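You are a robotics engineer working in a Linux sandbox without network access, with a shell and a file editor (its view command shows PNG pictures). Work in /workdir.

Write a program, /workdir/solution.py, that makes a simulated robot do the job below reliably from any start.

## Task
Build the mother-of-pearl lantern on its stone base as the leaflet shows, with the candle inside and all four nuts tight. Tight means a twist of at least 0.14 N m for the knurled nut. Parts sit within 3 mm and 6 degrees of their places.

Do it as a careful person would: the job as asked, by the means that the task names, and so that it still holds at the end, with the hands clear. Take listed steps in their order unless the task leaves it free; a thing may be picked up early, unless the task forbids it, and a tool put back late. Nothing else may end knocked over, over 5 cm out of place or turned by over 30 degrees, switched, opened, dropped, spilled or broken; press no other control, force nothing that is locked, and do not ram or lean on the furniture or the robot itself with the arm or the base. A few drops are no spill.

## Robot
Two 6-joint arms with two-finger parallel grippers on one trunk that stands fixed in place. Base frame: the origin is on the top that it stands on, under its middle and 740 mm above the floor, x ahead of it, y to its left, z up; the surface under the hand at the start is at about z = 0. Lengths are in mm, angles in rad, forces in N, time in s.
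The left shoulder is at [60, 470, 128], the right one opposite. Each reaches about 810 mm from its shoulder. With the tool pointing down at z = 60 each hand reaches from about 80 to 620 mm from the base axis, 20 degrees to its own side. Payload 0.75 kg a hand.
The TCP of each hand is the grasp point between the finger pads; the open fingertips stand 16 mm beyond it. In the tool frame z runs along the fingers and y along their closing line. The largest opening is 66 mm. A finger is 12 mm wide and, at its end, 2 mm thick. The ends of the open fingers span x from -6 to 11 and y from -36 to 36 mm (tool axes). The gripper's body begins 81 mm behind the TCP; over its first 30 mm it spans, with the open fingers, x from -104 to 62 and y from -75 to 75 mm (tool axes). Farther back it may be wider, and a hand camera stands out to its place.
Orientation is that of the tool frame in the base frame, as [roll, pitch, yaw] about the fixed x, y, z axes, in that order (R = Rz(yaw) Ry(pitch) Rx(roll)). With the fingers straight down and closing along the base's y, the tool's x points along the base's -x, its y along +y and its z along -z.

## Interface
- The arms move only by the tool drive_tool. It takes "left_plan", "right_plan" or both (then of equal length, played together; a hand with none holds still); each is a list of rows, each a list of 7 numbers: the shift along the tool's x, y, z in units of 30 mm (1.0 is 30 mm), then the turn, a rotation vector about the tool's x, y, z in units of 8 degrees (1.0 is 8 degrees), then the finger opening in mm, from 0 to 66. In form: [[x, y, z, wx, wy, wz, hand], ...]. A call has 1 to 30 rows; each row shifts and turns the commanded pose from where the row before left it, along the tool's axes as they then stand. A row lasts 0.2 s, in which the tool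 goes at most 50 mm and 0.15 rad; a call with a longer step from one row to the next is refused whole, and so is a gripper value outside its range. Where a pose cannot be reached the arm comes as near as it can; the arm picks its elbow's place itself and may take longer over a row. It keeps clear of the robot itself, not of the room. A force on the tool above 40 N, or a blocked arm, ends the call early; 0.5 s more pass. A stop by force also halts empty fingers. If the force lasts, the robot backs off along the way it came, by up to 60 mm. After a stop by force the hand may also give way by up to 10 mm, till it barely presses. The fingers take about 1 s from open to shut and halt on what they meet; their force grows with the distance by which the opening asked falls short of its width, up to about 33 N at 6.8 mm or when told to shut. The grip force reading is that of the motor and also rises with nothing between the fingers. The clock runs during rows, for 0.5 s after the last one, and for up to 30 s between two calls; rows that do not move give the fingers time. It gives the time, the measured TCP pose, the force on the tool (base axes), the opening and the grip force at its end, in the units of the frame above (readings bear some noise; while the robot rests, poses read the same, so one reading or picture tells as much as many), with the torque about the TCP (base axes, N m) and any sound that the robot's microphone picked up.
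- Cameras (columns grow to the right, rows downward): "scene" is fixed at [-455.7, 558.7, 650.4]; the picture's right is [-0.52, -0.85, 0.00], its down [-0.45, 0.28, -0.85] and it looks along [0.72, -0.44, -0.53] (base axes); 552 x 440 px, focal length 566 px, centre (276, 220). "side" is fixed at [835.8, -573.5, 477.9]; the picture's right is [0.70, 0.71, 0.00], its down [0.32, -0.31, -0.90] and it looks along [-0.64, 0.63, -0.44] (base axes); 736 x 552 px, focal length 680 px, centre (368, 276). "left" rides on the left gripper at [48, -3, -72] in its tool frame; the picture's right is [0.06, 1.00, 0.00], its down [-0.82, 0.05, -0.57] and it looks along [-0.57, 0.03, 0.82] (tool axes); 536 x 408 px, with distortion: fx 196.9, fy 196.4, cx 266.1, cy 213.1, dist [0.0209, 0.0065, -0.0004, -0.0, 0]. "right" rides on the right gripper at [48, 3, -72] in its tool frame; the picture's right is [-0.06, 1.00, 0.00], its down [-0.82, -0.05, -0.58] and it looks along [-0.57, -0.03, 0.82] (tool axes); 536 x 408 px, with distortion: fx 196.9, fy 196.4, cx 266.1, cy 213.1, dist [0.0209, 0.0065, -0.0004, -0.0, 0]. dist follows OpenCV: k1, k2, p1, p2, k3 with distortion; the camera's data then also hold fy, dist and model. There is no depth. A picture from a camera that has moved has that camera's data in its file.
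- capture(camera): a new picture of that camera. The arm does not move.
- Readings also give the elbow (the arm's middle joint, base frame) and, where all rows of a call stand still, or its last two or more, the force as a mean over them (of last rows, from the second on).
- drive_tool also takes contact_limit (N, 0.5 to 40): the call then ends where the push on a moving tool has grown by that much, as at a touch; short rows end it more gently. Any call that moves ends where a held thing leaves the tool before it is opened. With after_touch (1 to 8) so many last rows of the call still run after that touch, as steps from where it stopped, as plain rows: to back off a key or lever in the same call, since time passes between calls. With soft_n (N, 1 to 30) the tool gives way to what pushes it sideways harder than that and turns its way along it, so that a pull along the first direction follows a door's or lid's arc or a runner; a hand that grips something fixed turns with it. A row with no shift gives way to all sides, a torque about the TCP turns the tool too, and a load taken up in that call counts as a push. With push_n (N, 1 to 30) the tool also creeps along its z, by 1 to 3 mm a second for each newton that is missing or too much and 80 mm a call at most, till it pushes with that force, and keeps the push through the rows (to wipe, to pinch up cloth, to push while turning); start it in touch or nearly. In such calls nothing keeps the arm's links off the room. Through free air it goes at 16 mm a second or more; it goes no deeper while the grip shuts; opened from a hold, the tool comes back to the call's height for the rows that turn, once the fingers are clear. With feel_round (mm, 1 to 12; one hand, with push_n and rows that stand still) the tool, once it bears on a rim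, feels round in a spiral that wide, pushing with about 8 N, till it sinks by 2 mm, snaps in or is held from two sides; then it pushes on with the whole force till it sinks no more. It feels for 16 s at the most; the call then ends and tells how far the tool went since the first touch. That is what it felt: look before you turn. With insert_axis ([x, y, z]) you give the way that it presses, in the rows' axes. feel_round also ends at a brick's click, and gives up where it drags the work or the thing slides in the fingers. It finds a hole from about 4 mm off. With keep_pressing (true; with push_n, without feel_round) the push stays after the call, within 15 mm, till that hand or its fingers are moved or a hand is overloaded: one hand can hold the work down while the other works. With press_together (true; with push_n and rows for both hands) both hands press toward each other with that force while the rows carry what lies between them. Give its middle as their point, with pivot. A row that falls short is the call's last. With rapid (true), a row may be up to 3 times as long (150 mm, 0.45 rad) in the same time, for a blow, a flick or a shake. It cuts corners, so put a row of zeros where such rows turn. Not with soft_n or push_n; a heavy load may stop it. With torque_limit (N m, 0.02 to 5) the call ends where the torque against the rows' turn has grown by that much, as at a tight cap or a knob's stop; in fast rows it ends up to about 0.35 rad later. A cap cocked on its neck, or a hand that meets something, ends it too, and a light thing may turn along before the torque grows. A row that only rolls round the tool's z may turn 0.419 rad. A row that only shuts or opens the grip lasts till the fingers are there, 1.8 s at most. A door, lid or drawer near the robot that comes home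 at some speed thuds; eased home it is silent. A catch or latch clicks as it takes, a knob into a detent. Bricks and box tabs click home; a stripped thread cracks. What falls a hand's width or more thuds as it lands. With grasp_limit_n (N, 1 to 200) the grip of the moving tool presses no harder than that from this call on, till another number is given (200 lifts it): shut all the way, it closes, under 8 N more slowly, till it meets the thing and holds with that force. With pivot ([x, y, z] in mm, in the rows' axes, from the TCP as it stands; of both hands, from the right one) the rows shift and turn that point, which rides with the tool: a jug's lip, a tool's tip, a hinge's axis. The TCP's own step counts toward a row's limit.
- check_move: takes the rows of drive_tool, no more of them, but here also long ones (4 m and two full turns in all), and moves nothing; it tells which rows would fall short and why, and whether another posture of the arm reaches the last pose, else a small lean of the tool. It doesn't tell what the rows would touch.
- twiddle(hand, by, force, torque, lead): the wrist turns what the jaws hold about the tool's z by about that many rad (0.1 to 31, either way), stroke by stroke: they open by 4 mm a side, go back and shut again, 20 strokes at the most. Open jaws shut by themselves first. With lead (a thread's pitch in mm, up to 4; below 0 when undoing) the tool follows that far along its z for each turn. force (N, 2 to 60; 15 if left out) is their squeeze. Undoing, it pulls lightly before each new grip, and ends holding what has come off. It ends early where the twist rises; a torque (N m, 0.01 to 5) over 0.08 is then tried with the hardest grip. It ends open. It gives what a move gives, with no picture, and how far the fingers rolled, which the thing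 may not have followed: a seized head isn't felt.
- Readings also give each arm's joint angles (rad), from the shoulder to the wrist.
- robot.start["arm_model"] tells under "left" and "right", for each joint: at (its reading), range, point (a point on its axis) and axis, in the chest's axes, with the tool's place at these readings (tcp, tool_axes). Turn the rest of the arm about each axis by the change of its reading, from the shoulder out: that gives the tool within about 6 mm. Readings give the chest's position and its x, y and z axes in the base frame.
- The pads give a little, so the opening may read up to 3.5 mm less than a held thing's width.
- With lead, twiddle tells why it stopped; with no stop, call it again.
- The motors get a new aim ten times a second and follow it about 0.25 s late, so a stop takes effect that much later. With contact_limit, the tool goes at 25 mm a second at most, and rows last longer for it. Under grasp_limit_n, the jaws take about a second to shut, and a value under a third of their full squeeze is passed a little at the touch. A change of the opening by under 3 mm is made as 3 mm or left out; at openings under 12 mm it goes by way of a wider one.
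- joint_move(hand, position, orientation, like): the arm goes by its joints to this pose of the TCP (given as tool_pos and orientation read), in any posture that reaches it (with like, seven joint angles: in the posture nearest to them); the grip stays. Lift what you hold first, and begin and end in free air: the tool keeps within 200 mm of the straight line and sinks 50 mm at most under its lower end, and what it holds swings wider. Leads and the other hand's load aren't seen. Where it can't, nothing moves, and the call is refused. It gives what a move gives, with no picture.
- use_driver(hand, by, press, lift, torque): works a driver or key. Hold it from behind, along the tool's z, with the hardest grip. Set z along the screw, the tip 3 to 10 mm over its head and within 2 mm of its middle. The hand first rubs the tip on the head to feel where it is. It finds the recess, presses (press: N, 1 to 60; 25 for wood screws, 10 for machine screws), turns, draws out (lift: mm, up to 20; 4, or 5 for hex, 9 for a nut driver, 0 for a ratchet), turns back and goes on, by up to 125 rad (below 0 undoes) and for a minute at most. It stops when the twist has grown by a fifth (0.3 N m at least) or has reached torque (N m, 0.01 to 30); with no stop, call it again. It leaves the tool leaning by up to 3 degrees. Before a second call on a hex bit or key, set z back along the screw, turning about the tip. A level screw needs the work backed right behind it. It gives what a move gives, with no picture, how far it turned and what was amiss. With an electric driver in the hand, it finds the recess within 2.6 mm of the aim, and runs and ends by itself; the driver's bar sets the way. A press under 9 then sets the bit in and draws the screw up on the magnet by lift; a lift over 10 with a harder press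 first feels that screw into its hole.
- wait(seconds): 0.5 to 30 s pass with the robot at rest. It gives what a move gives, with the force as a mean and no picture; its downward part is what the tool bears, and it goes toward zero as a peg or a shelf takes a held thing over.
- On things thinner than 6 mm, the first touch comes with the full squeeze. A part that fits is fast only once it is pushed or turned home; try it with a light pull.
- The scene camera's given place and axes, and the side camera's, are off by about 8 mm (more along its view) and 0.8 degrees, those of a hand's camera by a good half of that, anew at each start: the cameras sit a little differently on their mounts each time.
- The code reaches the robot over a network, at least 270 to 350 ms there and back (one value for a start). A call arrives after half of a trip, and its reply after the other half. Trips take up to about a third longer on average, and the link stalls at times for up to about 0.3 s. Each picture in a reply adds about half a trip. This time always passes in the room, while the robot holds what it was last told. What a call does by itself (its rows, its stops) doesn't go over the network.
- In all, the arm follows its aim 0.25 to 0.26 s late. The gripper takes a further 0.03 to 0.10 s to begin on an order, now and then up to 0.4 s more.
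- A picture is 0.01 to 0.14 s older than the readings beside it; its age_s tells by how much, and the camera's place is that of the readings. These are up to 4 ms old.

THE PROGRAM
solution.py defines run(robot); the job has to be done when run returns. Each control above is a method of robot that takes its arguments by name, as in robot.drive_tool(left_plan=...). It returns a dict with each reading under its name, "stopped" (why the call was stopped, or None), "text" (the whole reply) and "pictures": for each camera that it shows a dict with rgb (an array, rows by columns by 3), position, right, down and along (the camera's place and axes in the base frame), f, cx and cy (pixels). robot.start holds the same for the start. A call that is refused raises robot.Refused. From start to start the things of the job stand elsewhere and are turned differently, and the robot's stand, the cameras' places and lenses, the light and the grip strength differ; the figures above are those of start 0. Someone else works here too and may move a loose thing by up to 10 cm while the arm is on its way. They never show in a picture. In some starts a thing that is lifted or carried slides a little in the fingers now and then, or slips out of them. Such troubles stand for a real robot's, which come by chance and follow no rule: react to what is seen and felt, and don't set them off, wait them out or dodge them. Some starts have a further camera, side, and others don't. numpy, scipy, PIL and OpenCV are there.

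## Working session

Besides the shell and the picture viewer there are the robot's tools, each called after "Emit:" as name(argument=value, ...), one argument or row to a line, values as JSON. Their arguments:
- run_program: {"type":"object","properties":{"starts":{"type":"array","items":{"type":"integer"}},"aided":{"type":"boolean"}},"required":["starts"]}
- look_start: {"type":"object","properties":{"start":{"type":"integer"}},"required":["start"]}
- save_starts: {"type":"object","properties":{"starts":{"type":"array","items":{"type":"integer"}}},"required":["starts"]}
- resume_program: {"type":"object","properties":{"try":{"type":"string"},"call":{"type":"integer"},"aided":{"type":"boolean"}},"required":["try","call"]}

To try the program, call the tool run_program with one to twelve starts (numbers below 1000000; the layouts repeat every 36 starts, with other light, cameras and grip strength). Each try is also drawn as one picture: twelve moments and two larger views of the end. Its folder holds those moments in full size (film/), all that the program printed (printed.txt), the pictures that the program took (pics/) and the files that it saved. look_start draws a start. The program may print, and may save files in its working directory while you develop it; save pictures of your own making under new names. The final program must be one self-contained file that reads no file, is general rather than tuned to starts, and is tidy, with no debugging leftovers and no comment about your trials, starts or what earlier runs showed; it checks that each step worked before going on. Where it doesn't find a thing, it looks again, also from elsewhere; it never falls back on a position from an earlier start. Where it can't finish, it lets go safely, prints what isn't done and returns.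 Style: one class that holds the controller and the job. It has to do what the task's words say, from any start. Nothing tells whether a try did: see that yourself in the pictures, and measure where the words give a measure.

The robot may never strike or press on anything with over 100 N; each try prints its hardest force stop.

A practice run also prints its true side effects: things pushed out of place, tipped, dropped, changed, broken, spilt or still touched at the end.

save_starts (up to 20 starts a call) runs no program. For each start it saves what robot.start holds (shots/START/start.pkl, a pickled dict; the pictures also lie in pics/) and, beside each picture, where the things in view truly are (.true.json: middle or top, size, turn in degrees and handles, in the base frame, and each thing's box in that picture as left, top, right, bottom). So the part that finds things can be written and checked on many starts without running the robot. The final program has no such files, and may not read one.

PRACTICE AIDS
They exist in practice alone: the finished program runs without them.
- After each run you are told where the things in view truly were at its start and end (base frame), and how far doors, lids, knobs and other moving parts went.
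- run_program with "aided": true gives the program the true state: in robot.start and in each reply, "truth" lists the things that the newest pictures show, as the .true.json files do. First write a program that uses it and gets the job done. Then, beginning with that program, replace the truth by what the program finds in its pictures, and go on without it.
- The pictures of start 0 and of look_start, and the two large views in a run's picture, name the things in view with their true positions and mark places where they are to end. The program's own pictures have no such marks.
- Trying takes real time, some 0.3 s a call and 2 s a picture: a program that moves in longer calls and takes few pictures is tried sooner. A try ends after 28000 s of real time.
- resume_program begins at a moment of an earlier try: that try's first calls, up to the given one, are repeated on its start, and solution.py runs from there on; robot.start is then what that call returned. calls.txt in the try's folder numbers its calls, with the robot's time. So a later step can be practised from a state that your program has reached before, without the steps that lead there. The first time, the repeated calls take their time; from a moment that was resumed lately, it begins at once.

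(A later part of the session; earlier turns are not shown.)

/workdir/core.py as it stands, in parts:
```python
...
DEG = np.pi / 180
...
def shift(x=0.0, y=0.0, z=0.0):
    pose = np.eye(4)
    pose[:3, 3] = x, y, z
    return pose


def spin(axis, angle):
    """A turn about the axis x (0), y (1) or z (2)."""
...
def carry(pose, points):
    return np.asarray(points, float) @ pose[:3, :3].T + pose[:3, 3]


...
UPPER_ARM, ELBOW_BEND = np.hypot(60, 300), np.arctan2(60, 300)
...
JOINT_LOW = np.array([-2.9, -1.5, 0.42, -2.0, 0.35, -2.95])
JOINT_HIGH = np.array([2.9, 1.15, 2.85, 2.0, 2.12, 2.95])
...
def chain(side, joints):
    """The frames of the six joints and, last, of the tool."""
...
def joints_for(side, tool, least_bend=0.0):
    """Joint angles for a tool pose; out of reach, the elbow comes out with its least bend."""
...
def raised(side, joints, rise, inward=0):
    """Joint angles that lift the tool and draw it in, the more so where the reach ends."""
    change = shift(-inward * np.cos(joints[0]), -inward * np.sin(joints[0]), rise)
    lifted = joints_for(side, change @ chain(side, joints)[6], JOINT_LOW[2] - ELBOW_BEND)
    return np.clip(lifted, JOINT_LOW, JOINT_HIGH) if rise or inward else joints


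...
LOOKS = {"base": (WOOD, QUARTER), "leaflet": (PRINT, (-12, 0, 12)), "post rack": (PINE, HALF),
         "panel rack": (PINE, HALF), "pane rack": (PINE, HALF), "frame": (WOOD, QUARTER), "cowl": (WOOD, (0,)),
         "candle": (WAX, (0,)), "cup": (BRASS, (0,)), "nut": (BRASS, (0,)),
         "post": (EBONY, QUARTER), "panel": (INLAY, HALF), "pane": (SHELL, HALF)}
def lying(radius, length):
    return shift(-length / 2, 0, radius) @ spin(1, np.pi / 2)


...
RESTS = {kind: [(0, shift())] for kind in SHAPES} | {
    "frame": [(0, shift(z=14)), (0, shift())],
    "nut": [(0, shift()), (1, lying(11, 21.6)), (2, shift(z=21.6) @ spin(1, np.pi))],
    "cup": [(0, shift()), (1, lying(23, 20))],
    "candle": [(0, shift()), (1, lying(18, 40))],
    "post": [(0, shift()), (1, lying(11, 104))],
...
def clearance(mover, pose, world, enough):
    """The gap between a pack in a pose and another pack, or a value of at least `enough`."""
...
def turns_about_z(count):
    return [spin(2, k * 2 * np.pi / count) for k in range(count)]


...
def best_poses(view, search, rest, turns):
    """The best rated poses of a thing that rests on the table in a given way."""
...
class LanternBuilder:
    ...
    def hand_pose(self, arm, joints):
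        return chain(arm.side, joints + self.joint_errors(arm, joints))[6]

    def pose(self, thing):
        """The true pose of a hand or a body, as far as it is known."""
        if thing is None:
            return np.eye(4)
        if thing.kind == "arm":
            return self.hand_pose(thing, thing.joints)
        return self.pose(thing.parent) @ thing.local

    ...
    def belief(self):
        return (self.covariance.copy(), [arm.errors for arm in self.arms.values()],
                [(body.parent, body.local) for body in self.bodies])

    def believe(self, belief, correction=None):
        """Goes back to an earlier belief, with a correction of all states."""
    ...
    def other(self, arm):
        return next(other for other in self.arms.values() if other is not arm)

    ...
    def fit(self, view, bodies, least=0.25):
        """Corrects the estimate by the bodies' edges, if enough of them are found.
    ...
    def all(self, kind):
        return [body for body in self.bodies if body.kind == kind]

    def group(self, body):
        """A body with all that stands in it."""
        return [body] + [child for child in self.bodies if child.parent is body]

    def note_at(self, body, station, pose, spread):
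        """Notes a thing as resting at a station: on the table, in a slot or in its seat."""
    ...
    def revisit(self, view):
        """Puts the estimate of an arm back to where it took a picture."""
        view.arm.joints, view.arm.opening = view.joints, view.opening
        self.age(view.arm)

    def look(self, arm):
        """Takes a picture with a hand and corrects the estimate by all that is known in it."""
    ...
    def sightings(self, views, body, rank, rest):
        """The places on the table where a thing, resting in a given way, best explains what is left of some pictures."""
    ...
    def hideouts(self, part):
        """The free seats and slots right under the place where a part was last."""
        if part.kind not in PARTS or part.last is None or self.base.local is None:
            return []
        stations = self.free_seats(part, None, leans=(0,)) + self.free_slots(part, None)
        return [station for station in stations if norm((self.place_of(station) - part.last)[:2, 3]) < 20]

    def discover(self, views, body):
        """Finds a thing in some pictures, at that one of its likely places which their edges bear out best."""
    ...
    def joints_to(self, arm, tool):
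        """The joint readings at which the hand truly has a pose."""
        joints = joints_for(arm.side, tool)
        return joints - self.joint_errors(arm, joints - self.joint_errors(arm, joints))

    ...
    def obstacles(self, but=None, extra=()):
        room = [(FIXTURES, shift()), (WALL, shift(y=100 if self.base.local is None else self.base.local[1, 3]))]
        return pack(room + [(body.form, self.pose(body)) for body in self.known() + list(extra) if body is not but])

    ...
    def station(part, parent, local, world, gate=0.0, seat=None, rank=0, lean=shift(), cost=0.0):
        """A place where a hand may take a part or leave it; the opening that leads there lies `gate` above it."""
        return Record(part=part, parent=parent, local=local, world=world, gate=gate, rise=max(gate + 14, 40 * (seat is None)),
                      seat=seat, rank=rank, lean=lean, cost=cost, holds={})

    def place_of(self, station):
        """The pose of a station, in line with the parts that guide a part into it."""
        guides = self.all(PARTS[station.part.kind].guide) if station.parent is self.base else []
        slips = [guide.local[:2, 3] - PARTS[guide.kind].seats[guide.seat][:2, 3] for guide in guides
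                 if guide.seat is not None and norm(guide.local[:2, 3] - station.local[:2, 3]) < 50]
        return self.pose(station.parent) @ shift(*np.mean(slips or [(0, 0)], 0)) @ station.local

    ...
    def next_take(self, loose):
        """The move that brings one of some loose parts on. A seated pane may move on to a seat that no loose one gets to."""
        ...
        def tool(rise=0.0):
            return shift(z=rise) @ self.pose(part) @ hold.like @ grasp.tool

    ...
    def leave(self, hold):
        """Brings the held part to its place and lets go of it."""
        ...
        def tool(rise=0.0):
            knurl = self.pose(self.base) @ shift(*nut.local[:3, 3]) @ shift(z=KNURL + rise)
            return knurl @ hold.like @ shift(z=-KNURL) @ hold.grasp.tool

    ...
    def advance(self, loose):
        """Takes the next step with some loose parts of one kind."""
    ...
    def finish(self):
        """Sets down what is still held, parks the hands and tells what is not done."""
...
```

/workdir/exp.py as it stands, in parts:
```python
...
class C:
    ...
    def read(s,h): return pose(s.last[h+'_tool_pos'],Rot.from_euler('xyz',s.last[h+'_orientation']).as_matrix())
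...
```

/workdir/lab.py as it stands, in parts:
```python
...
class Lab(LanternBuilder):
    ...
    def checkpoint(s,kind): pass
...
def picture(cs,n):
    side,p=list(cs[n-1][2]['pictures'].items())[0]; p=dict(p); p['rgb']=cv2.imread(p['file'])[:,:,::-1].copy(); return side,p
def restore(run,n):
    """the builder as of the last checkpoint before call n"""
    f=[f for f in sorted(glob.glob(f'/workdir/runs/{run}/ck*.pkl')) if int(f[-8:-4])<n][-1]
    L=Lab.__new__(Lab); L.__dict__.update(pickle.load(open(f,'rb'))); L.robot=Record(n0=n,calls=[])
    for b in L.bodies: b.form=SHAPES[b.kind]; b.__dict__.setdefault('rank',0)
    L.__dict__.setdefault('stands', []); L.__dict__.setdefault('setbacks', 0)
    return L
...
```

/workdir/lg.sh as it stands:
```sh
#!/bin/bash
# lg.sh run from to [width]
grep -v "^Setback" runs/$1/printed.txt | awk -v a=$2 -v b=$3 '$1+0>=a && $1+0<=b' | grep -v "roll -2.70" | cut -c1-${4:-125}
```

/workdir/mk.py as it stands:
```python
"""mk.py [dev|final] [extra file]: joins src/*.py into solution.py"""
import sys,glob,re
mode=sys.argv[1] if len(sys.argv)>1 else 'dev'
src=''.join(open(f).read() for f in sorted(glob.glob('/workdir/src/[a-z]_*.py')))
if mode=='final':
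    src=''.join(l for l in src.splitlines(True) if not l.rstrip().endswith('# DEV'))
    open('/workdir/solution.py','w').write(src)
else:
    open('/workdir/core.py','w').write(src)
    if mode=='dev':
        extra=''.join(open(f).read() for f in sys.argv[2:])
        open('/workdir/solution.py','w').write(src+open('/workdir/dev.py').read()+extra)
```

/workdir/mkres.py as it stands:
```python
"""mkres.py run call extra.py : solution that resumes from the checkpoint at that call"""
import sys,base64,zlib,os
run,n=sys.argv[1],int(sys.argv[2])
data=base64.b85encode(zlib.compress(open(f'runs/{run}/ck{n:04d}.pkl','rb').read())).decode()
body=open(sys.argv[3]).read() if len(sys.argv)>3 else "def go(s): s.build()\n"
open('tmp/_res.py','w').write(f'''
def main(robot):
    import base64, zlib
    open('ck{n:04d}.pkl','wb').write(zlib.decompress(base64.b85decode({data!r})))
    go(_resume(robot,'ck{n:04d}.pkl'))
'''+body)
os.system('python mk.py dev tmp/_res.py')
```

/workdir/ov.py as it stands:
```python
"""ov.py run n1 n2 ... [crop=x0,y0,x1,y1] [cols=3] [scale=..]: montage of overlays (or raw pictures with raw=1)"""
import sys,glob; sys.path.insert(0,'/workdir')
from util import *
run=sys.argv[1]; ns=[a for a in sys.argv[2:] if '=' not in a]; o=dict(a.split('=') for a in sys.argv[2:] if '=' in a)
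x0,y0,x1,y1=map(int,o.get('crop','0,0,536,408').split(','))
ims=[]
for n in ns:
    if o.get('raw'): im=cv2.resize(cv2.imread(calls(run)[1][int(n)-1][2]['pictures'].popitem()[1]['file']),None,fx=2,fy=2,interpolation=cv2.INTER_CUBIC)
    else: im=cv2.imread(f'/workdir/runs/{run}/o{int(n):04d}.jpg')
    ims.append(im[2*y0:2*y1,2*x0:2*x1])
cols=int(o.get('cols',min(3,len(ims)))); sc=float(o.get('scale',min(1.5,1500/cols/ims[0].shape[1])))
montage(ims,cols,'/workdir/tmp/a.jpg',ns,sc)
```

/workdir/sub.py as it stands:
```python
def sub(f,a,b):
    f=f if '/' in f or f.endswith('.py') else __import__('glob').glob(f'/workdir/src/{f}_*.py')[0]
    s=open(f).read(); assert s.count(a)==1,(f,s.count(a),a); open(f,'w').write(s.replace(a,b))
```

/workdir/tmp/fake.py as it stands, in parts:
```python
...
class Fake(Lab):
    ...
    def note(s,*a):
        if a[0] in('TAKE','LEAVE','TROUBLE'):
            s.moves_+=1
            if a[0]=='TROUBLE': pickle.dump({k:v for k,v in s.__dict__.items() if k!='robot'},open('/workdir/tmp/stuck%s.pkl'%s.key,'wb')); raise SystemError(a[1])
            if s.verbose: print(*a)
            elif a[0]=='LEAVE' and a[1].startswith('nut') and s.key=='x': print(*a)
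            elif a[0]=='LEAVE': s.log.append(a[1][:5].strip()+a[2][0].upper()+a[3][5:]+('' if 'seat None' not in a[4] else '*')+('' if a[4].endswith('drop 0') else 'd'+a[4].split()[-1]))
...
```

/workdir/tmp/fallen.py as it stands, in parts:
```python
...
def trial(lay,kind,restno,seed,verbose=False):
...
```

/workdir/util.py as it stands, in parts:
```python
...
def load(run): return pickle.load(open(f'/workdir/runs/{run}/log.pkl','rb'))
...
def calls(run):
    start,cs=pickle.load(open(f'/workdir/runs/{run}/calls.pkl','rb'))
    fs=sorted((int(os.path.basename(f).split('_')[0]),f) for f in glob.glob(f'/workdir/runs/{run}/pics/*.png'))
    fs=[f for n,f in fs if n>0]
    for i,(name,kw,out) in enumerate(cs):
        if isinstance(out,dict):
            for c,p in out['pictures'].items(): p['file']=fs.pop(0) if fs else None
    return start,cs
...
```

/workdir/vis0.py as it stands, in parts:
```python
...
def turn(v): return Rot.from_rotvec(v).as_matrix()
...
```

View /workdir/tmp/a.jpg

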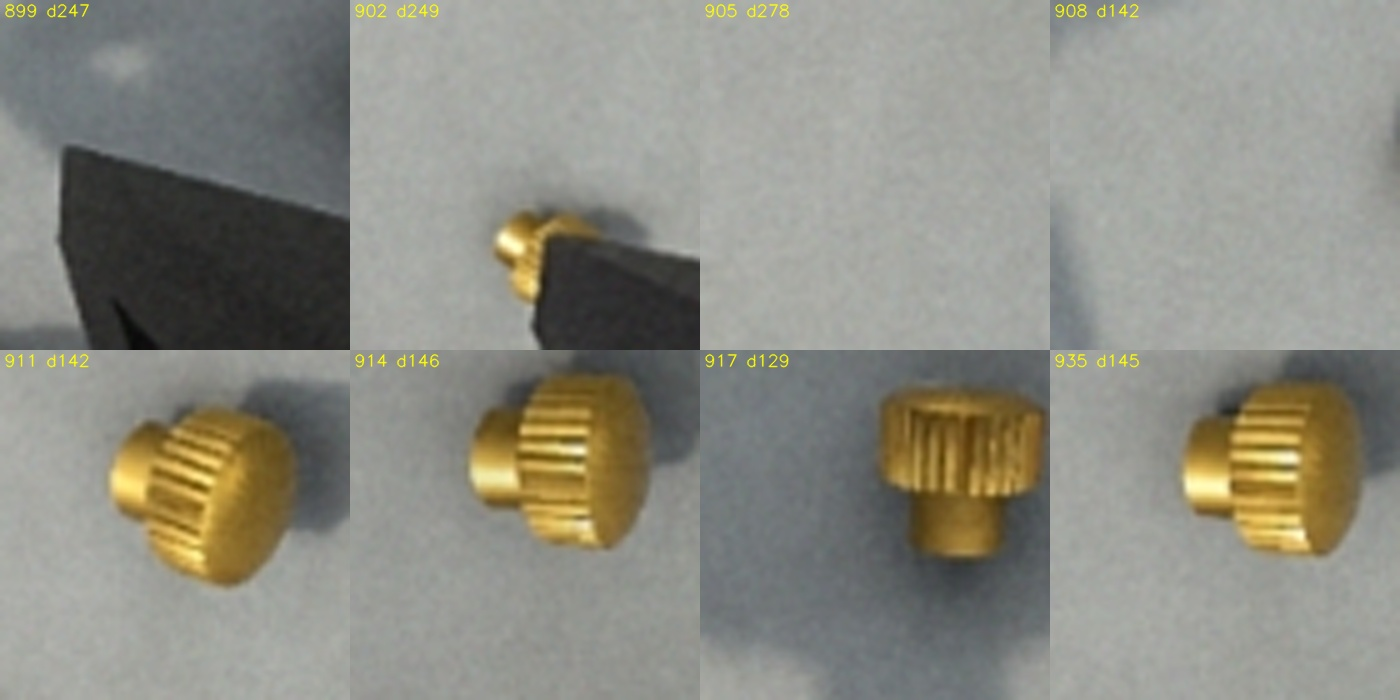

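```bash
cd /workdir && cat > tmp/disc.py <<'EOF'
import sys; sys.path.insert(0,'/workdir')
from lab import *
start,cs=calls('019_start49')
def setup(ck,ns):
    L=restore('019_start49',ck+1); views=[]
    L.note=lambda *a:print(*a)
    for n in ns:
        side,p=picture(cs,n-893)
        L.robot.capture=lambda camera:{'pictures':{side:p}}
        L.arms[side].opening=66; L.arms[side].travelled=[]
        views.append(L.look(L.arms[side]))
    return L,views
if __name__=='__main__':
    L,views=setup(896,(908,911,914))
    nut=L.all('nut')[0]; before=L.belief()
    for tilt in (0,22.6):
        rest=shift(z=7*np.cos(tilt*DEG) if tilt else 11)@spin(1,(90-tilt)*DEG)
        rest=shift(*-carry(rest,nut.form.centre)[:2])@rest
        for yaw in range(0,360,30):
            L.believe(before)
            L.note_at(nut,L.station(nut,None,None,None,rank=1),shift(172,-132)@spin(2,yaw*DEG)@rest,6)
            sh=[]
            for v in views+views:
                L.revisit(v); sh.append(L.fit(v,[nut]) or 0)
            T=L.pose(nut); print(tilt,yaw,carry(T,nut.form.centre).round(1),'%.0f'%np.degrees(np.arctan2(T[1,2],T[0,2])),np.round(sh,2))
EOF
python tmp/disc.py
```

```text
0 0 [ 171.3 -130.6   11. ] 2 [0.04 0.45 0.46 0.01 0.51 0.48]
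0 30 [ 172.6 -129.4   11. ] 40 [0.04 0.46 0.33 0.01 0.35 0.35]
0 60 [ 171.8 -131.8   11. ] 71 [0.03 0.48 0.3  0.01 0.52 0.24]
0 90 [ 172.4 -131.4   11. ] 94 [0.03 0.57 0.42 0.02 0.57 0.39]
0 120 [ 173.1 -132.2   11. ] 116 [0.04 0.43 0.34 0.01 0.37 0.41]
0 150 [ 173.3 -131.4   11. ] 147 [0.08 0.58 0.51 0.01 0.55 0.49]
0 180 [ 172.4 -130.    11. ] -165 [0.02 0.46 0.34 0.01 0.48 0.35]
0 210 [ 172.5 -130.8   11. ] -145 [0.03 0.5  0.34 0.01 0.51 0.37]
0 240 [ 172.1 -131.8   11. ] -118 [0.05 0.6  0.42 0.02 0.64 0.44]
0 270 [ 173.4 -130.6   11. ] -78 [0.02 0.43 0.32 0.01 0.49 0.41]
0 300 [ 171.8 -132.1   11. ] -65 [0.02 0.39 0.45 0.01 0.36 0.48]
0 330 [ 172.3 -130.7   11. ] -14 [0.14 0.43 0.39 0.01 0.45 0.37]
22.6 0 [ 172.9 -131.1   10.6] -10 [0.02 0.57 0.34 0.01 0.58 0.34]
22.6 30 [ 171.5 -130.6   10.6] 16 [0.02 0.58 0.47 0.02 0.47 0.44]
22.6 60 [ 171.2 -132.3   10.6] 47 [0.07 0.48 0.87 0.02 0.46 0.91]
22.6 90 [ 172.  -132.6   10.6] 90 [0.02 0.45 0.41 0.01 0.47 0.39]
22.6 120 [ 173.2 -130.7   10.6] 125 [0.12 0.61 0.4  0.02 0.57 0.4 ]
22.6 150 [ 158.3 -115.5   10.6] 144 [0.26 0.05 0.04 0.24 0.05 0.04]
22.6 180 [ 174.  -129.2   10.6] 180 [0.03 0.48 0.29 0.01 0.47 0.35]
22.6 210 [ 174.1 -128.9   10.6] -141 [0.04 0.68 0.27 0.01 0.65 0.27]
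22.6 240 [ 173.7 -128.9   10.6] -133 [0.08 0.67 0.35 0.01 0.64 0.33]
22.6 270 [ 172.9 -129.5   10.6] -107 [0.05 0.44 0.41 0.01 0.39 0.44]
22.6 300 [ 172.2 -131.8   10.6] -54 [0.01 0.44 0.4  0.01 0.4  0.43]
22.6 330 [ 172.1 -130.2   10.6] -19 [0.03 0.53 0.29 0.01 0.59 0.42]
```

```bash
cd /workdir && ls runs/019_start49/pics | sort -n | head -6; python - <<'EOF'
s=open('util.py').read()
s=s.replace("""    fs=[f for n,f in fs if n>0]
""","""    fs=[f for n,f in fs if n>0]
    fs=fs[max(0,len(fs)-sum(len(c[2]['pictures']) for c in cs if isinstance(c[2],dict))):]
""")
open('util.py','w').write(s)
EOF
python tmp/disc.py
```

```text
957_right.json
957_right.png
960_right.json
960_right.png
964_right.json
964_right.png
0 0 [ 172.2 -129.4   11. ] 1 [0.43 0.35 0.22 0.41 0.33 0.21]
0 30 [ 170.1 -131.7   11. ] 20 [0.51 0.46 0.4  0.52 0.48 0.47]
0 60 [ 171.  -130.1   11. ] 67 [0.44 0.38 0.22 0.46 0.4  0.23]
0 90 [ 171.7 -130.9   11. ] 89 [0.48 0.48 0.29 0.48 0.49 0.31]
0 120 [ 175.6 -135.5   11. ] 127 [0.58 0.56 0.24 0.6  0.53 0.24]
0 150 [ 173.1 -132.4   11. ] 144 [0.54 0.46 0.58 0.53 0.4  0.6 ]
0 180 [ 171.9 -128.2   11. ] -161 [0.44 0.45 0.21 0.46 0.43 0.22]
0 210 [ 172.7 -129.6   11. ] -143 [0.48 0.46 0.26 0.52 0.44 0.27]
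0 240 [ 171.7 -131.6   11. ] -111 [0.62 0.59 0.39 0.61 0.59 0.44]
0 270 [ 173.2 -131.8   11. ] -95 [0.54 0.49 0.43 0.53 0.52 0.41]
0 300 [ 172.4 -129.9   11. ] -57 [0.59 0.43 0.34 0.57 0.42 0.33]
0 330 [ 172.7 -131.6   11. ] -20 [0.42 0.25 0.32 0.46 0.25 0.32]
22.6 0 [ 171.6 -131.5   10.6] 14 [0.48 0.4  0.42 0.54 0.45 0.49]
22.6 30 [ 171.4 -130.3   10.6] 30 [0.51 0.43 0.41 0.49 0.44 0.45]
22.6 60 [ 171.3 -131.    10.6] 52 [0.44 0.37 0.28 0.49 0.41 0.3 ]
22.6 90 [ 172.2 -131.8   10.6] 99 [0.48 0.53 0.26 0.45 0.55 0.26]
22.6 120 [ 172.5 -132.6   10.6] 140 [1.08 0.97 0.89 1.07 0.99 0.89]
22.6 150 [ 172.4 -132.7   10.6] 140 [1.06 0.92 0.9  1.07 0.98 0.9 ]
22.6 180 [ 173.6 -129.8   10.6] -174 [0.52 0.5  0.33 0.54 0.46 0.33]
22.6 210 [ 173.4 -129.    10.6] -141 [0.65 0.39 0.34 0.6  0.41 0.34]
22.6 240 [ 172.7 -131.9   10.6] -109 [0.72 0.52 0.54 0.67 0.54 0.57]
22.6 270 [ 172.3 -131.7   10.6] -109 [0.67 0.48 0.58 0.69 0.47 0.6 ]
22.6 300 [ 172.9 -131.9   10.6] -60 [0.44 0.33 0.36 0.44 0.39 0.37]
22.6 330 [ 172.1 -130.8   10.6] -32 [0.4  0.39 0.3  0.4  0.4  0.31]
```

```bash
cd /workdir && python - <<'EOF'
from sub import sub
sub('b','''def lying(radius, length):
    return shift(-length / 2, 0, radius) @ spin(1, np.pi / 2)
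''','''def lying(radius, length, slope=0.0):
    """A part on its side, its middle over the origin; the slope is that of its axis, up from the rim of its foot."""
    return shift(-length / 2 * np.cos(slope), 0, radius * np.cos(slope)) @ spin(1, np.pi / 2 - slope)
''')
sub('b','''(1, lying(11, 21.6)), (2,''','''(1, lying(11, 21.6)), (1, lying(7, 21.6, 22.6 * DEG)), (2,''')
sub('b','''TIPPING = {-60: 0.5, -45: 0.0, 45: 0.0, 60: 0.5, 90: 0.0, 132: 0.0, -132: 0.0}''',
'''TIPPING = {-132: 0.0, -60: 0.5, -45: 0.0, -30: 0.0, 30: 0.0, 45: 0.0, 60: 0.5, 90: 0.0, 132: 0.0}''')
sub('e','''        """The places on the table where a thing, resting in a given way, best explains what is left of some pictures."""
        found = []
        members = [(body.form, shift())] + [(child.form, child.local) for child in self.group(body)[1:]]
        turns = np.array(LOOKS[body.kind][1] if abs(rest[2, 2]) > 0.99 else range(0, 360, 30)) * DEG
''','''        """The places on the table where a thing, resting in a given way, best explains what is left of some pictures.

        An outline tells little of how a thing on its side is turned, so there is a list of places for each turn.
        """
        found, on_side = [], abs(rest[2, 2]) < 0.99
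        members = [(body.form, shift())] + [(child.form, child.local) for child in self.group(body)[1:]]
        turns = np.array(range(0, 360, 30) if on_side else LOOKS[body.kind][1]) * DEG
''')
sub('e','''            found += [Record(worth=worth, station=self.station(body, None, pose, None, rank=rank), view=view)
                      for worth, pose in best_poses(view, search, rest, turns) if worth > 0.25]
            if sum(sighting.worth > 0.7 for sighting in found) > 1:
                break
        return sorted(found, key=lambda sighting: -sighting.worth)[:5]
''','''            found += [(worth, pose, view) for worth, pose in best_poses(view, search, rest, turns) if worth > 0.25]
            if sum(worth > 0.7 for worth, _, _ in found) > 1:
                break
        found.sort(key=lambda sighting: -sighting[0])
        return [[Record(station=self.station(body, None, pose @ inv(rest) @ turn @ rest, None, rank=rank), view=view)
                 for _, pose, view in found[:2 if on_side else 5]] for turn in turns_about_z(12 if on_side else 1)]
''')
sub('e','''            guesses += [[Record(worth=1.0, station=station, view=views[0])] for station in self.hideouts(body)]
            guesses += [self.sightings(views, body, *rest) for rest in RESTS[body.kind][:1 if body.last is None else None]]
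''','''            guesses += [[Record(station=station, view=views[0])] for station in self.hideouts(body)]
            for rank, rest in RESTS[body.kind][:1 if body.last is None else None]:
                guesses += self.sightings(views, body, rank, rest)
''')
sub('e','''                self.note("discover", body.name, self.pose(body)[:3, 3].round(), "rank", body.rank, "worth %.2f" % guess.worth, [round(float(s), 2) for s in shares if s])  # DEV
''','')
sub('e','''best = Record(merit=merit, station=guess.station, belief=self.belief())
''','''best = Record(merit=merit, station=guess.station, belief=self.belief())
                        self.note("discover", body.name, self.pose(body)[:3, 3].round(), self.pose(body)[:3, 2].round(2), "rank", body.rank, [round(float(s), 2) for s in shares if s])  # DEV
''')
sub('h','''(0.6 if part.kind == "nut" and not part.rank else 0.3)''','''(0.6 if part.kind == "nut" else 0.3)''')
EOF
python mk.py core; cat > tmp/disc2.py <<'EOF'
import sys; sys.path[:0]=['/workdir','/workdir/tmp']
from disc import *
for ck,ns in ((896,(899,902,905)),(896,(908,911,914)),(917,(929,932,935)),(938,(950,953,956))):
    L,views=setup(ck,ns); nut=L.all('nut')[0]; t=time.time()
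    print(ns, L.discover(views,nut), '%.1f s'%(time.time()-t))
move=L.next_take([nut]); L.note=print; L.describe(move.take); print(L.place_of(move.leave.station).round(1))
EOF
python tmp/disc2.py; python tmp/fallen.py nut 2 0 12
```

```text
discover nut 1 [ 172. -134.    0.] [0. 0. 1.] rank 0 [0.82, 0.56, 0.52]
discover nut 1 [ 162. -135.   11.] [0.97 0.23 0.  ] rank 1 [0.9, 0.58, 0.45]
discover nut 1 [ 176. -144.   11.] [-0.37  0.93  0.  ] rank 1 [0.73, 0.63, 0.51]
discover nut 1 [ 181. -139.   11.] [-0.8  0.6  0. ] rank 1 [0.77, 0.69, 0.68]
discover nut 1 [ 177. -122.   11.] [-0.52 -0.85  0.  ] rank 1 [0.86, 0.74, 0.65]
discover nut 1 [ 174. -121.   11.] [-0.21 -0.98  0.  ] rank 1 [0.82, 0.74, 0.54]
discover nut 1 [ 163. -124.   11.] [ 0.76 -0.65  0.  ] rank 1 [0.82, 0.75, 0.53]
discover nut 1 [ 180. -139.    6.] [-0.7   0.61  0.38] rank 1 [0.89, 0.99, 0.96]
(899, 902, 905) True 0.7 s
discover nut 1 [ 171. -131.    0.] [0. 0. 1.] rank 0 [0.59, 0.48, 0.54]
discover nut 1 [ 176. -122.   11.] [-0.47 -0.88  0.  ] rank 1 [0.58, 0.57, 0.39]
discover nut 1 [ 180. -139.    6.] [-0.7   0.6   0.38] rank 1 [1.05, 0.97, 0.89]
(908, 911, 914) True 0.8 s
discover nut 1 [ 171. -131.    0.] [0. 0. 1.] rank 0 [0.64, 0.47, 0.57]
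discover nut 1 [ 173. -121.   11.] [-0.1 -1.   0. ] rank 1 [0.53, 0.59, 0.6]
discover nut 1 [ 180. -141.   11.] [-0.7   0.71  0.  ] rank 1 [0.62, 0.39, 0.62]
discover nut 1 [ 180. -139.    6.] [-0.71  0.6   0.38] rank 1 [1.11, 1.04, 0.84]
(929, 932, 935) True 0.7 s
discover nut 1 [ 171. -131.    0.] [0. 0. 1.] rank 0 [0.63, 0.54, 0.51]
discover nut 1 [ 175. -121.   11.] [-0.28 -0.96  0.  ] rank 1 [0.55, 0.65, 0.37]
discover nut 1 [ 180. -139.    6.] [-0.71  0.59  0.38] rank 1 [1.08, 0.95, 0.9]
(950, 953, 956) True 0.7 s
TAKE nut 1 left tilt -45 [ 180. -139.    6.] seat None q [-1.47  0.84  0.99  0.32  1.07 -0.84] cost 0.1 drop 0
[[  1.   0.   0. 140.]
 [  0.   1.   0.   0.]
 [  0.   0.   1.   0.]
 [  0.   0.   0.   1.]]
0 nut at [ 131. -145.] yaw -67: ok steps 4 3s  nut 1R-45* nut 1R0
1 nut at [171. 305.] yaw 112: ok steps 6 8s  nut 1L-60* nut 1L-45* nut 1L0
2 nut at [ 184. -321.] yaw 99: ok steps 4 3s  nut 1R30* nut 1L0
3 nut at [ 205. -106.] yaw 34: ok steps 6 8s  nut 1R90* nut 1L-45* nut 1L0
4 nut at [ 450. -287.] yaw -141: ok steps 4 4s  nut 1R-45* nut 1L0
5 nut at [ 281. -153.] yaw 19: no hand can bring a nut to its place steps 0 0s  
6 nut at [424. -43.] yaw -5: no hand can bring a nut to its place steps 0 0s  
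7 nut at [119. 234.] yaw -73: ok steps 4 2s  nut 1L30* nut 1L0
8 nut at [ 270. -439.] yaw 38: ok steps 4 4s  nut 1R30* nut 1R0
9 nut at [479.  87.] yaw -102: no hand can bring a nut to its place steps 0 0s  
10 nut at [ 521. -339.] yaw -175: ok steps 4 3s  nut 1R-45* nut 1R0
11 nut at [ 313. -466.] yaw 53: the right hand has no free way steps 2 6s  nut 1R30*
```

```bash
cd /workdir && python - <<'EOF'
import sys; sys.path[:0]=['/workdir','/workdir/tmp']
from fallen import *
import fallen
lays=list(pickle.load(open('/workdir/tmp/layouts.pkl','rb')).values())
orig=Fake.travel
def tr(s,arm,tool,opening=None):
    try: orig(s,arm,tool,opening)
    except RuntimeError as e:
        print('from',arm.joints.round(2),s.pose(arm)[:3,3].round(),'to',s.joints_to(arm,tool).round(2),tool[:3,3].round(), 'other',s.other(arm).joints.round(2))
        hand=s.hand(arm,max(arm.opening,opening or 0),arm.held); goal=s.joints_to(arm,tool)
        for a in np.linspace(0,1,11):
            q=raised(arm.side,arm.joints,220)*(1-a)+a*raised(arm.side,goal,220); P=s.hand_pose(arm,q)
            print(q.round(2),P[:3,3].round(),'%.0f'%clearance(hand,P,s.obstacles(arm.held),50))
        for q in (arm.joints,goal):
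            print([round(float(clearance(hand,s.hand_pose(arm,raised(arm.side,q,z)),s.obstacles(arm.held),50))) for z in range(0,221,20)])
        raise
Fake.travel=tr
print(trial(lays[11],'nut',2,11,True))
EOF
```

```text
TAKE nut 1 right tilt 30 [ 313. -466.    6.] seat None q [ 0.33  0.32  2.07 -0.36  1.34 -0.41] cost 0.1 drop 0
LEAVE nut 1 right tilt 30 [100.  40.   0.] seat None q [ 1.36  0.46  1.74  0.6   0.63 -1.18] cost 0.3 drop 0
TAKE nut 1 right tilt 0 [100.  40.   0.] seat None q [ 1.49  0.66  1.28 -0.    1.21  0.45] cost 0.0 drop 0
from [ 1.36  0.39  1.7   0.53  0.73 -1.08] [102.  37.  63.] to [ 1.49  0.61  1.22 -0.    1.31  0.45] [100.  40.  62.] other [ 0.   -0.39  1.79  0.    1.83  0.  ]
[ 1.36  0.26  1.13  0.35  1.36 -0.75] [102.  37. 283.] 15
[ 1.37  0.3   1.06  0.32  1.43 -0.63] [101.  38. 281.] 10
[ 1.38  0.34  0.99  0.28  1.5  -0.51] [100.  39. 280.] 11
[ 1.4   0.38  0.92  0.25  1.57 -0.39] [100.  39. 279.] 11
[ 1.41  0.42  0.85  0.21  1.64 -0.27] [100.  38. 277.] 9
[ 1.42  0.46  0.78  0.18  1.71 -0.15] [100.  37. 276.] 7
[ 1.44  0.5   0.71  0.14  1.78 -0.03] [100.  36. 275.] 2
[1.45 0.54 0.63 0.11 1.85 0.09] [100.  34. 274.] -1
[1.47 0.58 0.56 0.07 1.92 0.21] [100.  31. 273.] -1
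[1.48 0.62 0.49 0.04 1.99 0.33] [ 99.  28. 272.] 3
[ 1.49  0.66  0.42 -0.    2.06  0.45] [ 99.  24. 271.] 9
[15, 15, 15, 15, 15, 15, 15, 15, 15, 15, 15, 15]
[22, 24, 24, 24, 24, 24, 24, 24, 24, 24, 17, 9]
nut at [ 313. -466.] yaw 53: the right hand has no free way steps 2 8s  
```

```bash
cd /workdir && python - <<'EOF'
from sub import sub
sub('a','''def raised(side, joints, rise, inward=0):
    """Joint angles that lift the tool and draw it in, the more so where the reach ends."""
    change = shift(-inward * np.cos(joints[0]), -inward * np.sin(joints[0]), rise)
    lifted = joints_for(side, change @ chain(side, joints)[6], JOINT_LOW[2] - ELBOW_BEND)
    return np.clip(lifted, JOINT_LOW, JOINT_HIGH) if rise or inward else joints
''','''def raised(side, joints, rise, inward=0, ahead=0):
    """Joint angles that lift the tool, draw it in or put it ahead; where the reach ends, it is drawn in further."""
    change = shift(ahead - inward * np.cos(joints[0]), -inward * np.sin(joints[0]), rise)
    lifted = joints_for(side, change @ chain(side, joints)[6], JOINT_LOW[2] - ELBOW_BEND)
    return np.clip(lifted, JOINT_LOW, JOINT_HIGH) if rise or inward or ahead else joints
''')
sub('f','''        for inward, rises in itertools.product((0, 120), detours):
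            corners = [arm.joints, raised(arm.side, arm.joints, rises[0]), raised(arm.side, goal, rises[1]), goal]
            if inward:
                corners[2:2] = [raised(arm.side, corner, 0, inward) for corner in corners[1:3]]
''','''        for aside, rises in itertools.product(((0, 0), (120, 0), (0, 90)), detours):
            corners = [arm.joints, raised(arm.side, arm.joints, rises[0]), raised(arm.side, goal, rises[1]), goal]
            if any(aside):
                corners[2:2] = [raised(arm.side, corner, 0, *aside) for corner in corners[1:3]]
''')
sub('f','''by the lowest way that keeps clear of all things, drawn in if need be."""''','''by the lowest way that keeps clear of all things, stepping aside if need be."""''')
EOF
python mk.py core; python tmp/fallen.py nut 2 11 24
```

```text
11 nut at [ 313. -466.] yaw 53: ok steps 4 10s  nut 1R30* nut 1R0
12 nut at [ 188. -233.] yaw 126: ok steps 4 5s  nut 1R30* nut 1L0
13 nut at [ 314. -343.] yaw -32: ok steps 6 9s  nut 1R90* nut 1L-45* nut 1R0
14 nut at [ 254. -163.] yaw -129: ok steps 4 6s  nut 1R45* nut 1R-0
15 nut at [ 243. -314.] yaw -154: ok steps 4 3s  nut 1R-45* nut 1L-0
16 nut at [130.  31.] yaw 16: ok steps 4 7s  nut 1R60* nut 1L-0
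17 nut at [ 249. -184.] yaw 77: ok steps 4 3s  nut 1R-45* nut 1L-0
18 nut at [ 203. -290.] yaw -11: ok steps 4 4s  nut 1R30* nut 1R0
19 nut at [ 214. -317.] yaw 112: ok steps 4 5s  nut 1R30* nut 1L-0
20 nut at [128. 143.] yaw 147: ok steps 4 2s  nut 1L-45* nut 1L0
21 nut at [ 250. -269.] yaw -15: ok steps 4 5s  nut 1R30* nut 1L0
22 nut at [ 330. -316.] yaw 172: ok steps 4 4s  nut 1R30* nut 1L0
23 nut at [ 168. -262.] yaw -125: ok steps 4 4s  nut 1R-45* nut 1R0
```

```bash
cd /workdir && cat > tmp/go1.py <<'EOF'
def go(s):
    n = s.all("nut")[0]
    s.stands = []
    for _ in range(12):
        s.checkpoint(None)
        try:
            s.advance([n])
        except Trouble as t:
            s.note("TROUBLE", t); s.setbacks += 1
        if n.seat is not None: break
    s.finish()
EOF
python mkres.py 018_start49 893 tmp/go1.py
```

```text
(no output)
```

Emit:
resume_program(
  try="018_start49",
  call=893,
)

```text
start 49: the program ran to its end; ended at 1800 s after 72 calls; force stops 0; side effects: none; picture: runs/020_start49/film.png
truly, at the start (base frame, mm): candle cup middle [61.0, 155.0, 10.0], turned 61.0 degrees; pillar candle middle [412.0, 470.0, 20.0], turned -2.0 degrees; corner post middle [261.0, 347.0, 64.0], turned -92.0 degrees; corner post middle [259.0, 293.0, 64.0], turned -92.0 degrees; corner post middle [257.0, 239.0, 64.0], turned -92.0 degrees; corner post middle [255.0, 185.0, 64.0], turned -92.0 degrees; carved panel middle [376.0, 311.0, 25.0], turned 4.0 degrees; carved panel middle [379.0, 265.0, 25.0], turned 4.0 degrees; carved panel middle [382.0, 219.0, 25.0], turned 4.0 degrees; carved panel middle [385.0, 173.0, 25.0], turned 4.0 degrees; shell pane middle [394.0, -174.0, 34.0], turned -17.0 degrees;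 shell pane middle [381.0, -218.0, 34.0], turned -17.0 degrees; shell pane middle [368.0, -262.0, 34.0], turned -17.0 degrees; shell pane middle [354.0, -306.0, 34.0], turned -17.0 degrees; top frame middle [320.0, -420.0, 19.0], turned -90.0 degrees; copper cowl middle [259.0, 439.0, 26.0], turned 94.0 degrees
truly, at the end (base frame, mm): corner post middle [287.0, 44.0, 83.0], turned -180.0 degrees; corner post middle [374.0, 43.0, 83.0], turned 179.0 degrees; corner post middle [373.0, -45.0, 83.0], turned 180.0 degrees; corner post middle [285.0, -45.0, 83.0], turned -90.0 degrees; carved panel middle [331.0, 44.0, 56.0], turned 0.0 degrees; carved panel middle [286.0, 0.0, 56.0], turned -91.0 degrees; carved panel middle [374.0, -1.0, 56.0], turned -91.0 degrees; carved panel middle [330.0, -45.0, 56.0], turned 179.0 degrees; shell pane middle [331.0, 43.0, 105.0], turned -1.0 degrees; shell pane middle [374.0, -1.0, 105.0], turned 90.0 degrees; shell pane middle [328.0, -45.0, 105.0], turned -1.0 degrees; shell pane middle [286.0, 0.0, 105.0], turned 89.0 degrees; top frame middle [330.0, -1.0, 140.0], turned -1.0 degrees; copper cowl middle [259.0, 439.0, 26.0], turned 94.0 degrees; knurled nut middle [173.0, -318.0, 11.0], turned -124.0 degrees; knurled nut middle [263.0, -128.0, 11.0], turned 139.0 degrees
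re 0.77 (-0.0 0.0 -0.0 | 0.0 0.2 0.0)
 934   to -1.5: (-0.3 -1.2 0.6 | -0.2 -0.3 0.1) share 0.73 (-0.1 0.0 0.2 | 0.0 0.7 0.0)
 937 left (-0.6 -1.0 0.0 | 0.0 0.0 0.0) share 1.23
 937 TAKE nut 1 right tilt 0 [120.  39.   0.] seat None q [ 1.44  0.65  1.28  0.05  1.2  -0.08] cost 0.0 drop 0
 944 confirm 0.9229380526274422 0.9229380526274422
 946 take miss [-0.3 -0.4  0. ] [ 0.1 -0.  -0.3] share 0.86
 947 gripped 20.5 of 22.0 33.2
 949 held (-0.2 -0.1 -1.0 | -0.2 -0.3 -0.0) share 0.74
 949 LEAVE nut 1 right tilt -0 [376. -47. 145.] seat 1 q [ 0.92  0.65  0.79  0.05  1.69 -0.08] cost 0.7 drop 0
 954   to 13.5: (0.6 -0.7 9.0 | 0.2 -0.1 0.0) share 0.47 (0.0 -0.0 0.0 | -0.1 -0.3 -0.0)
 956   to 4.0: (0.2 0.3 6.3 | -0.2 -0.1 -0.0) share 0.49 (-0.1 -0.1 0.1 | -0.1 0.3 -0.0)
 957   roll 2.70 -> 2.690 20.5 [4.0, 4.2, -7.1] twist 0.11 
 960   pulled (0.6 0.2 5.0 | 0.2 -0.8 51.3)
 963 left (0.2 0.3 6.1 | -0.0 0.2 149.7) share 0.91
Not in place: nut (not tight), nut, nut, nut, cowl.
calls 72 cpu 13
```

```bash
cd /workdir; ./lg.sh 020_start49 0 940 150 | grep -v "discover"; python ov.py 020_start49 917 919 922 932 934 937 cols=3 crop=100,60,436,380
```

```text
 893 TAKE nut 1 right tilt 0 [ 248. -182.    0.] seat None q [ 0.98  0.17  2.09  0.05  0.87 -0.02] cost 0.0 drop 0
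 896 confirm 0.012844952270105287 0.012844952270105287
 896 TROUBLE the nut is not where it was
 914 TAKE nut 1 left tilt -45 [ 180. -139.    6.] seat None q [-1.47  0.83  1.    0.32  1.06 -0.83] cost 0.1 drop 0
 920 confirm 1.0478743641060948 1.0478743641060948
 922 take miss [ 0.7 -1.4 -0.8] [0.3 0.1 0.3] share 0.91
 924 take miss [ 1.3 -0.7  0.8] [0.2 0.2 0.2] share 0.96
 925 gripped 20.5 of 22.0 33.4
 927 held (-1.5 -0.0 -0.8 | -0.2 2.0 -0.2) share 0.73
 927 LEAVE nut 1 left tilt -43 [120.  40.   0.] seat None q [-1.11  0.36  2.04 -1.09  0.83 -1.01] cost 0.5 drop 0
 932   to 5.0: (0.0 -0.8 6.2 | -0.1 0.1 -0.0) share 0.77 (-0.0 0.0 -0.0 | 0.0 0.2 0.0)
 934   to -1.5: (-0.3 -1.2 0.6 | -0.2 -0.3 0.1) share 0.73 (-0.1 0.0 0.2 | 0.0 0.7 0.0)
 937 left (-0.6 -1.0 0.0 | 0.0 0.0 0.0) share 1.23
 937 TAKE nut 1 right tilt 0 [120.  39.   0.] seat None q [ 1.44  0.65  1.28  0.05  1.2  -0.08] cost 0.0 drop 0
Not in place: nut (not tight), nut, nut, nut, cowl.
calls 72 cpu 13                                                                                                                                       [ WARN:0@0.007] global loadsave.cpp:275 findDecoder imread_('/workdir/runs/020_start49/o0917.jpg'): can't open/read file: check file path/integrity
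Traceback (most recent call last):
  File "/workdir/ov.py", line 10, in <module>
    ims.append(im[2*y0:2*y1,2*x0:2*x1])
               ~~^^^^^^^^^^^^^^^^^^^^^
TypeError: 'NoneType' object is not subscriptable
```

```bash
cd /workdir && python mk.py dev && cp -r src tmp/src_021
```

```text
(no output)
```

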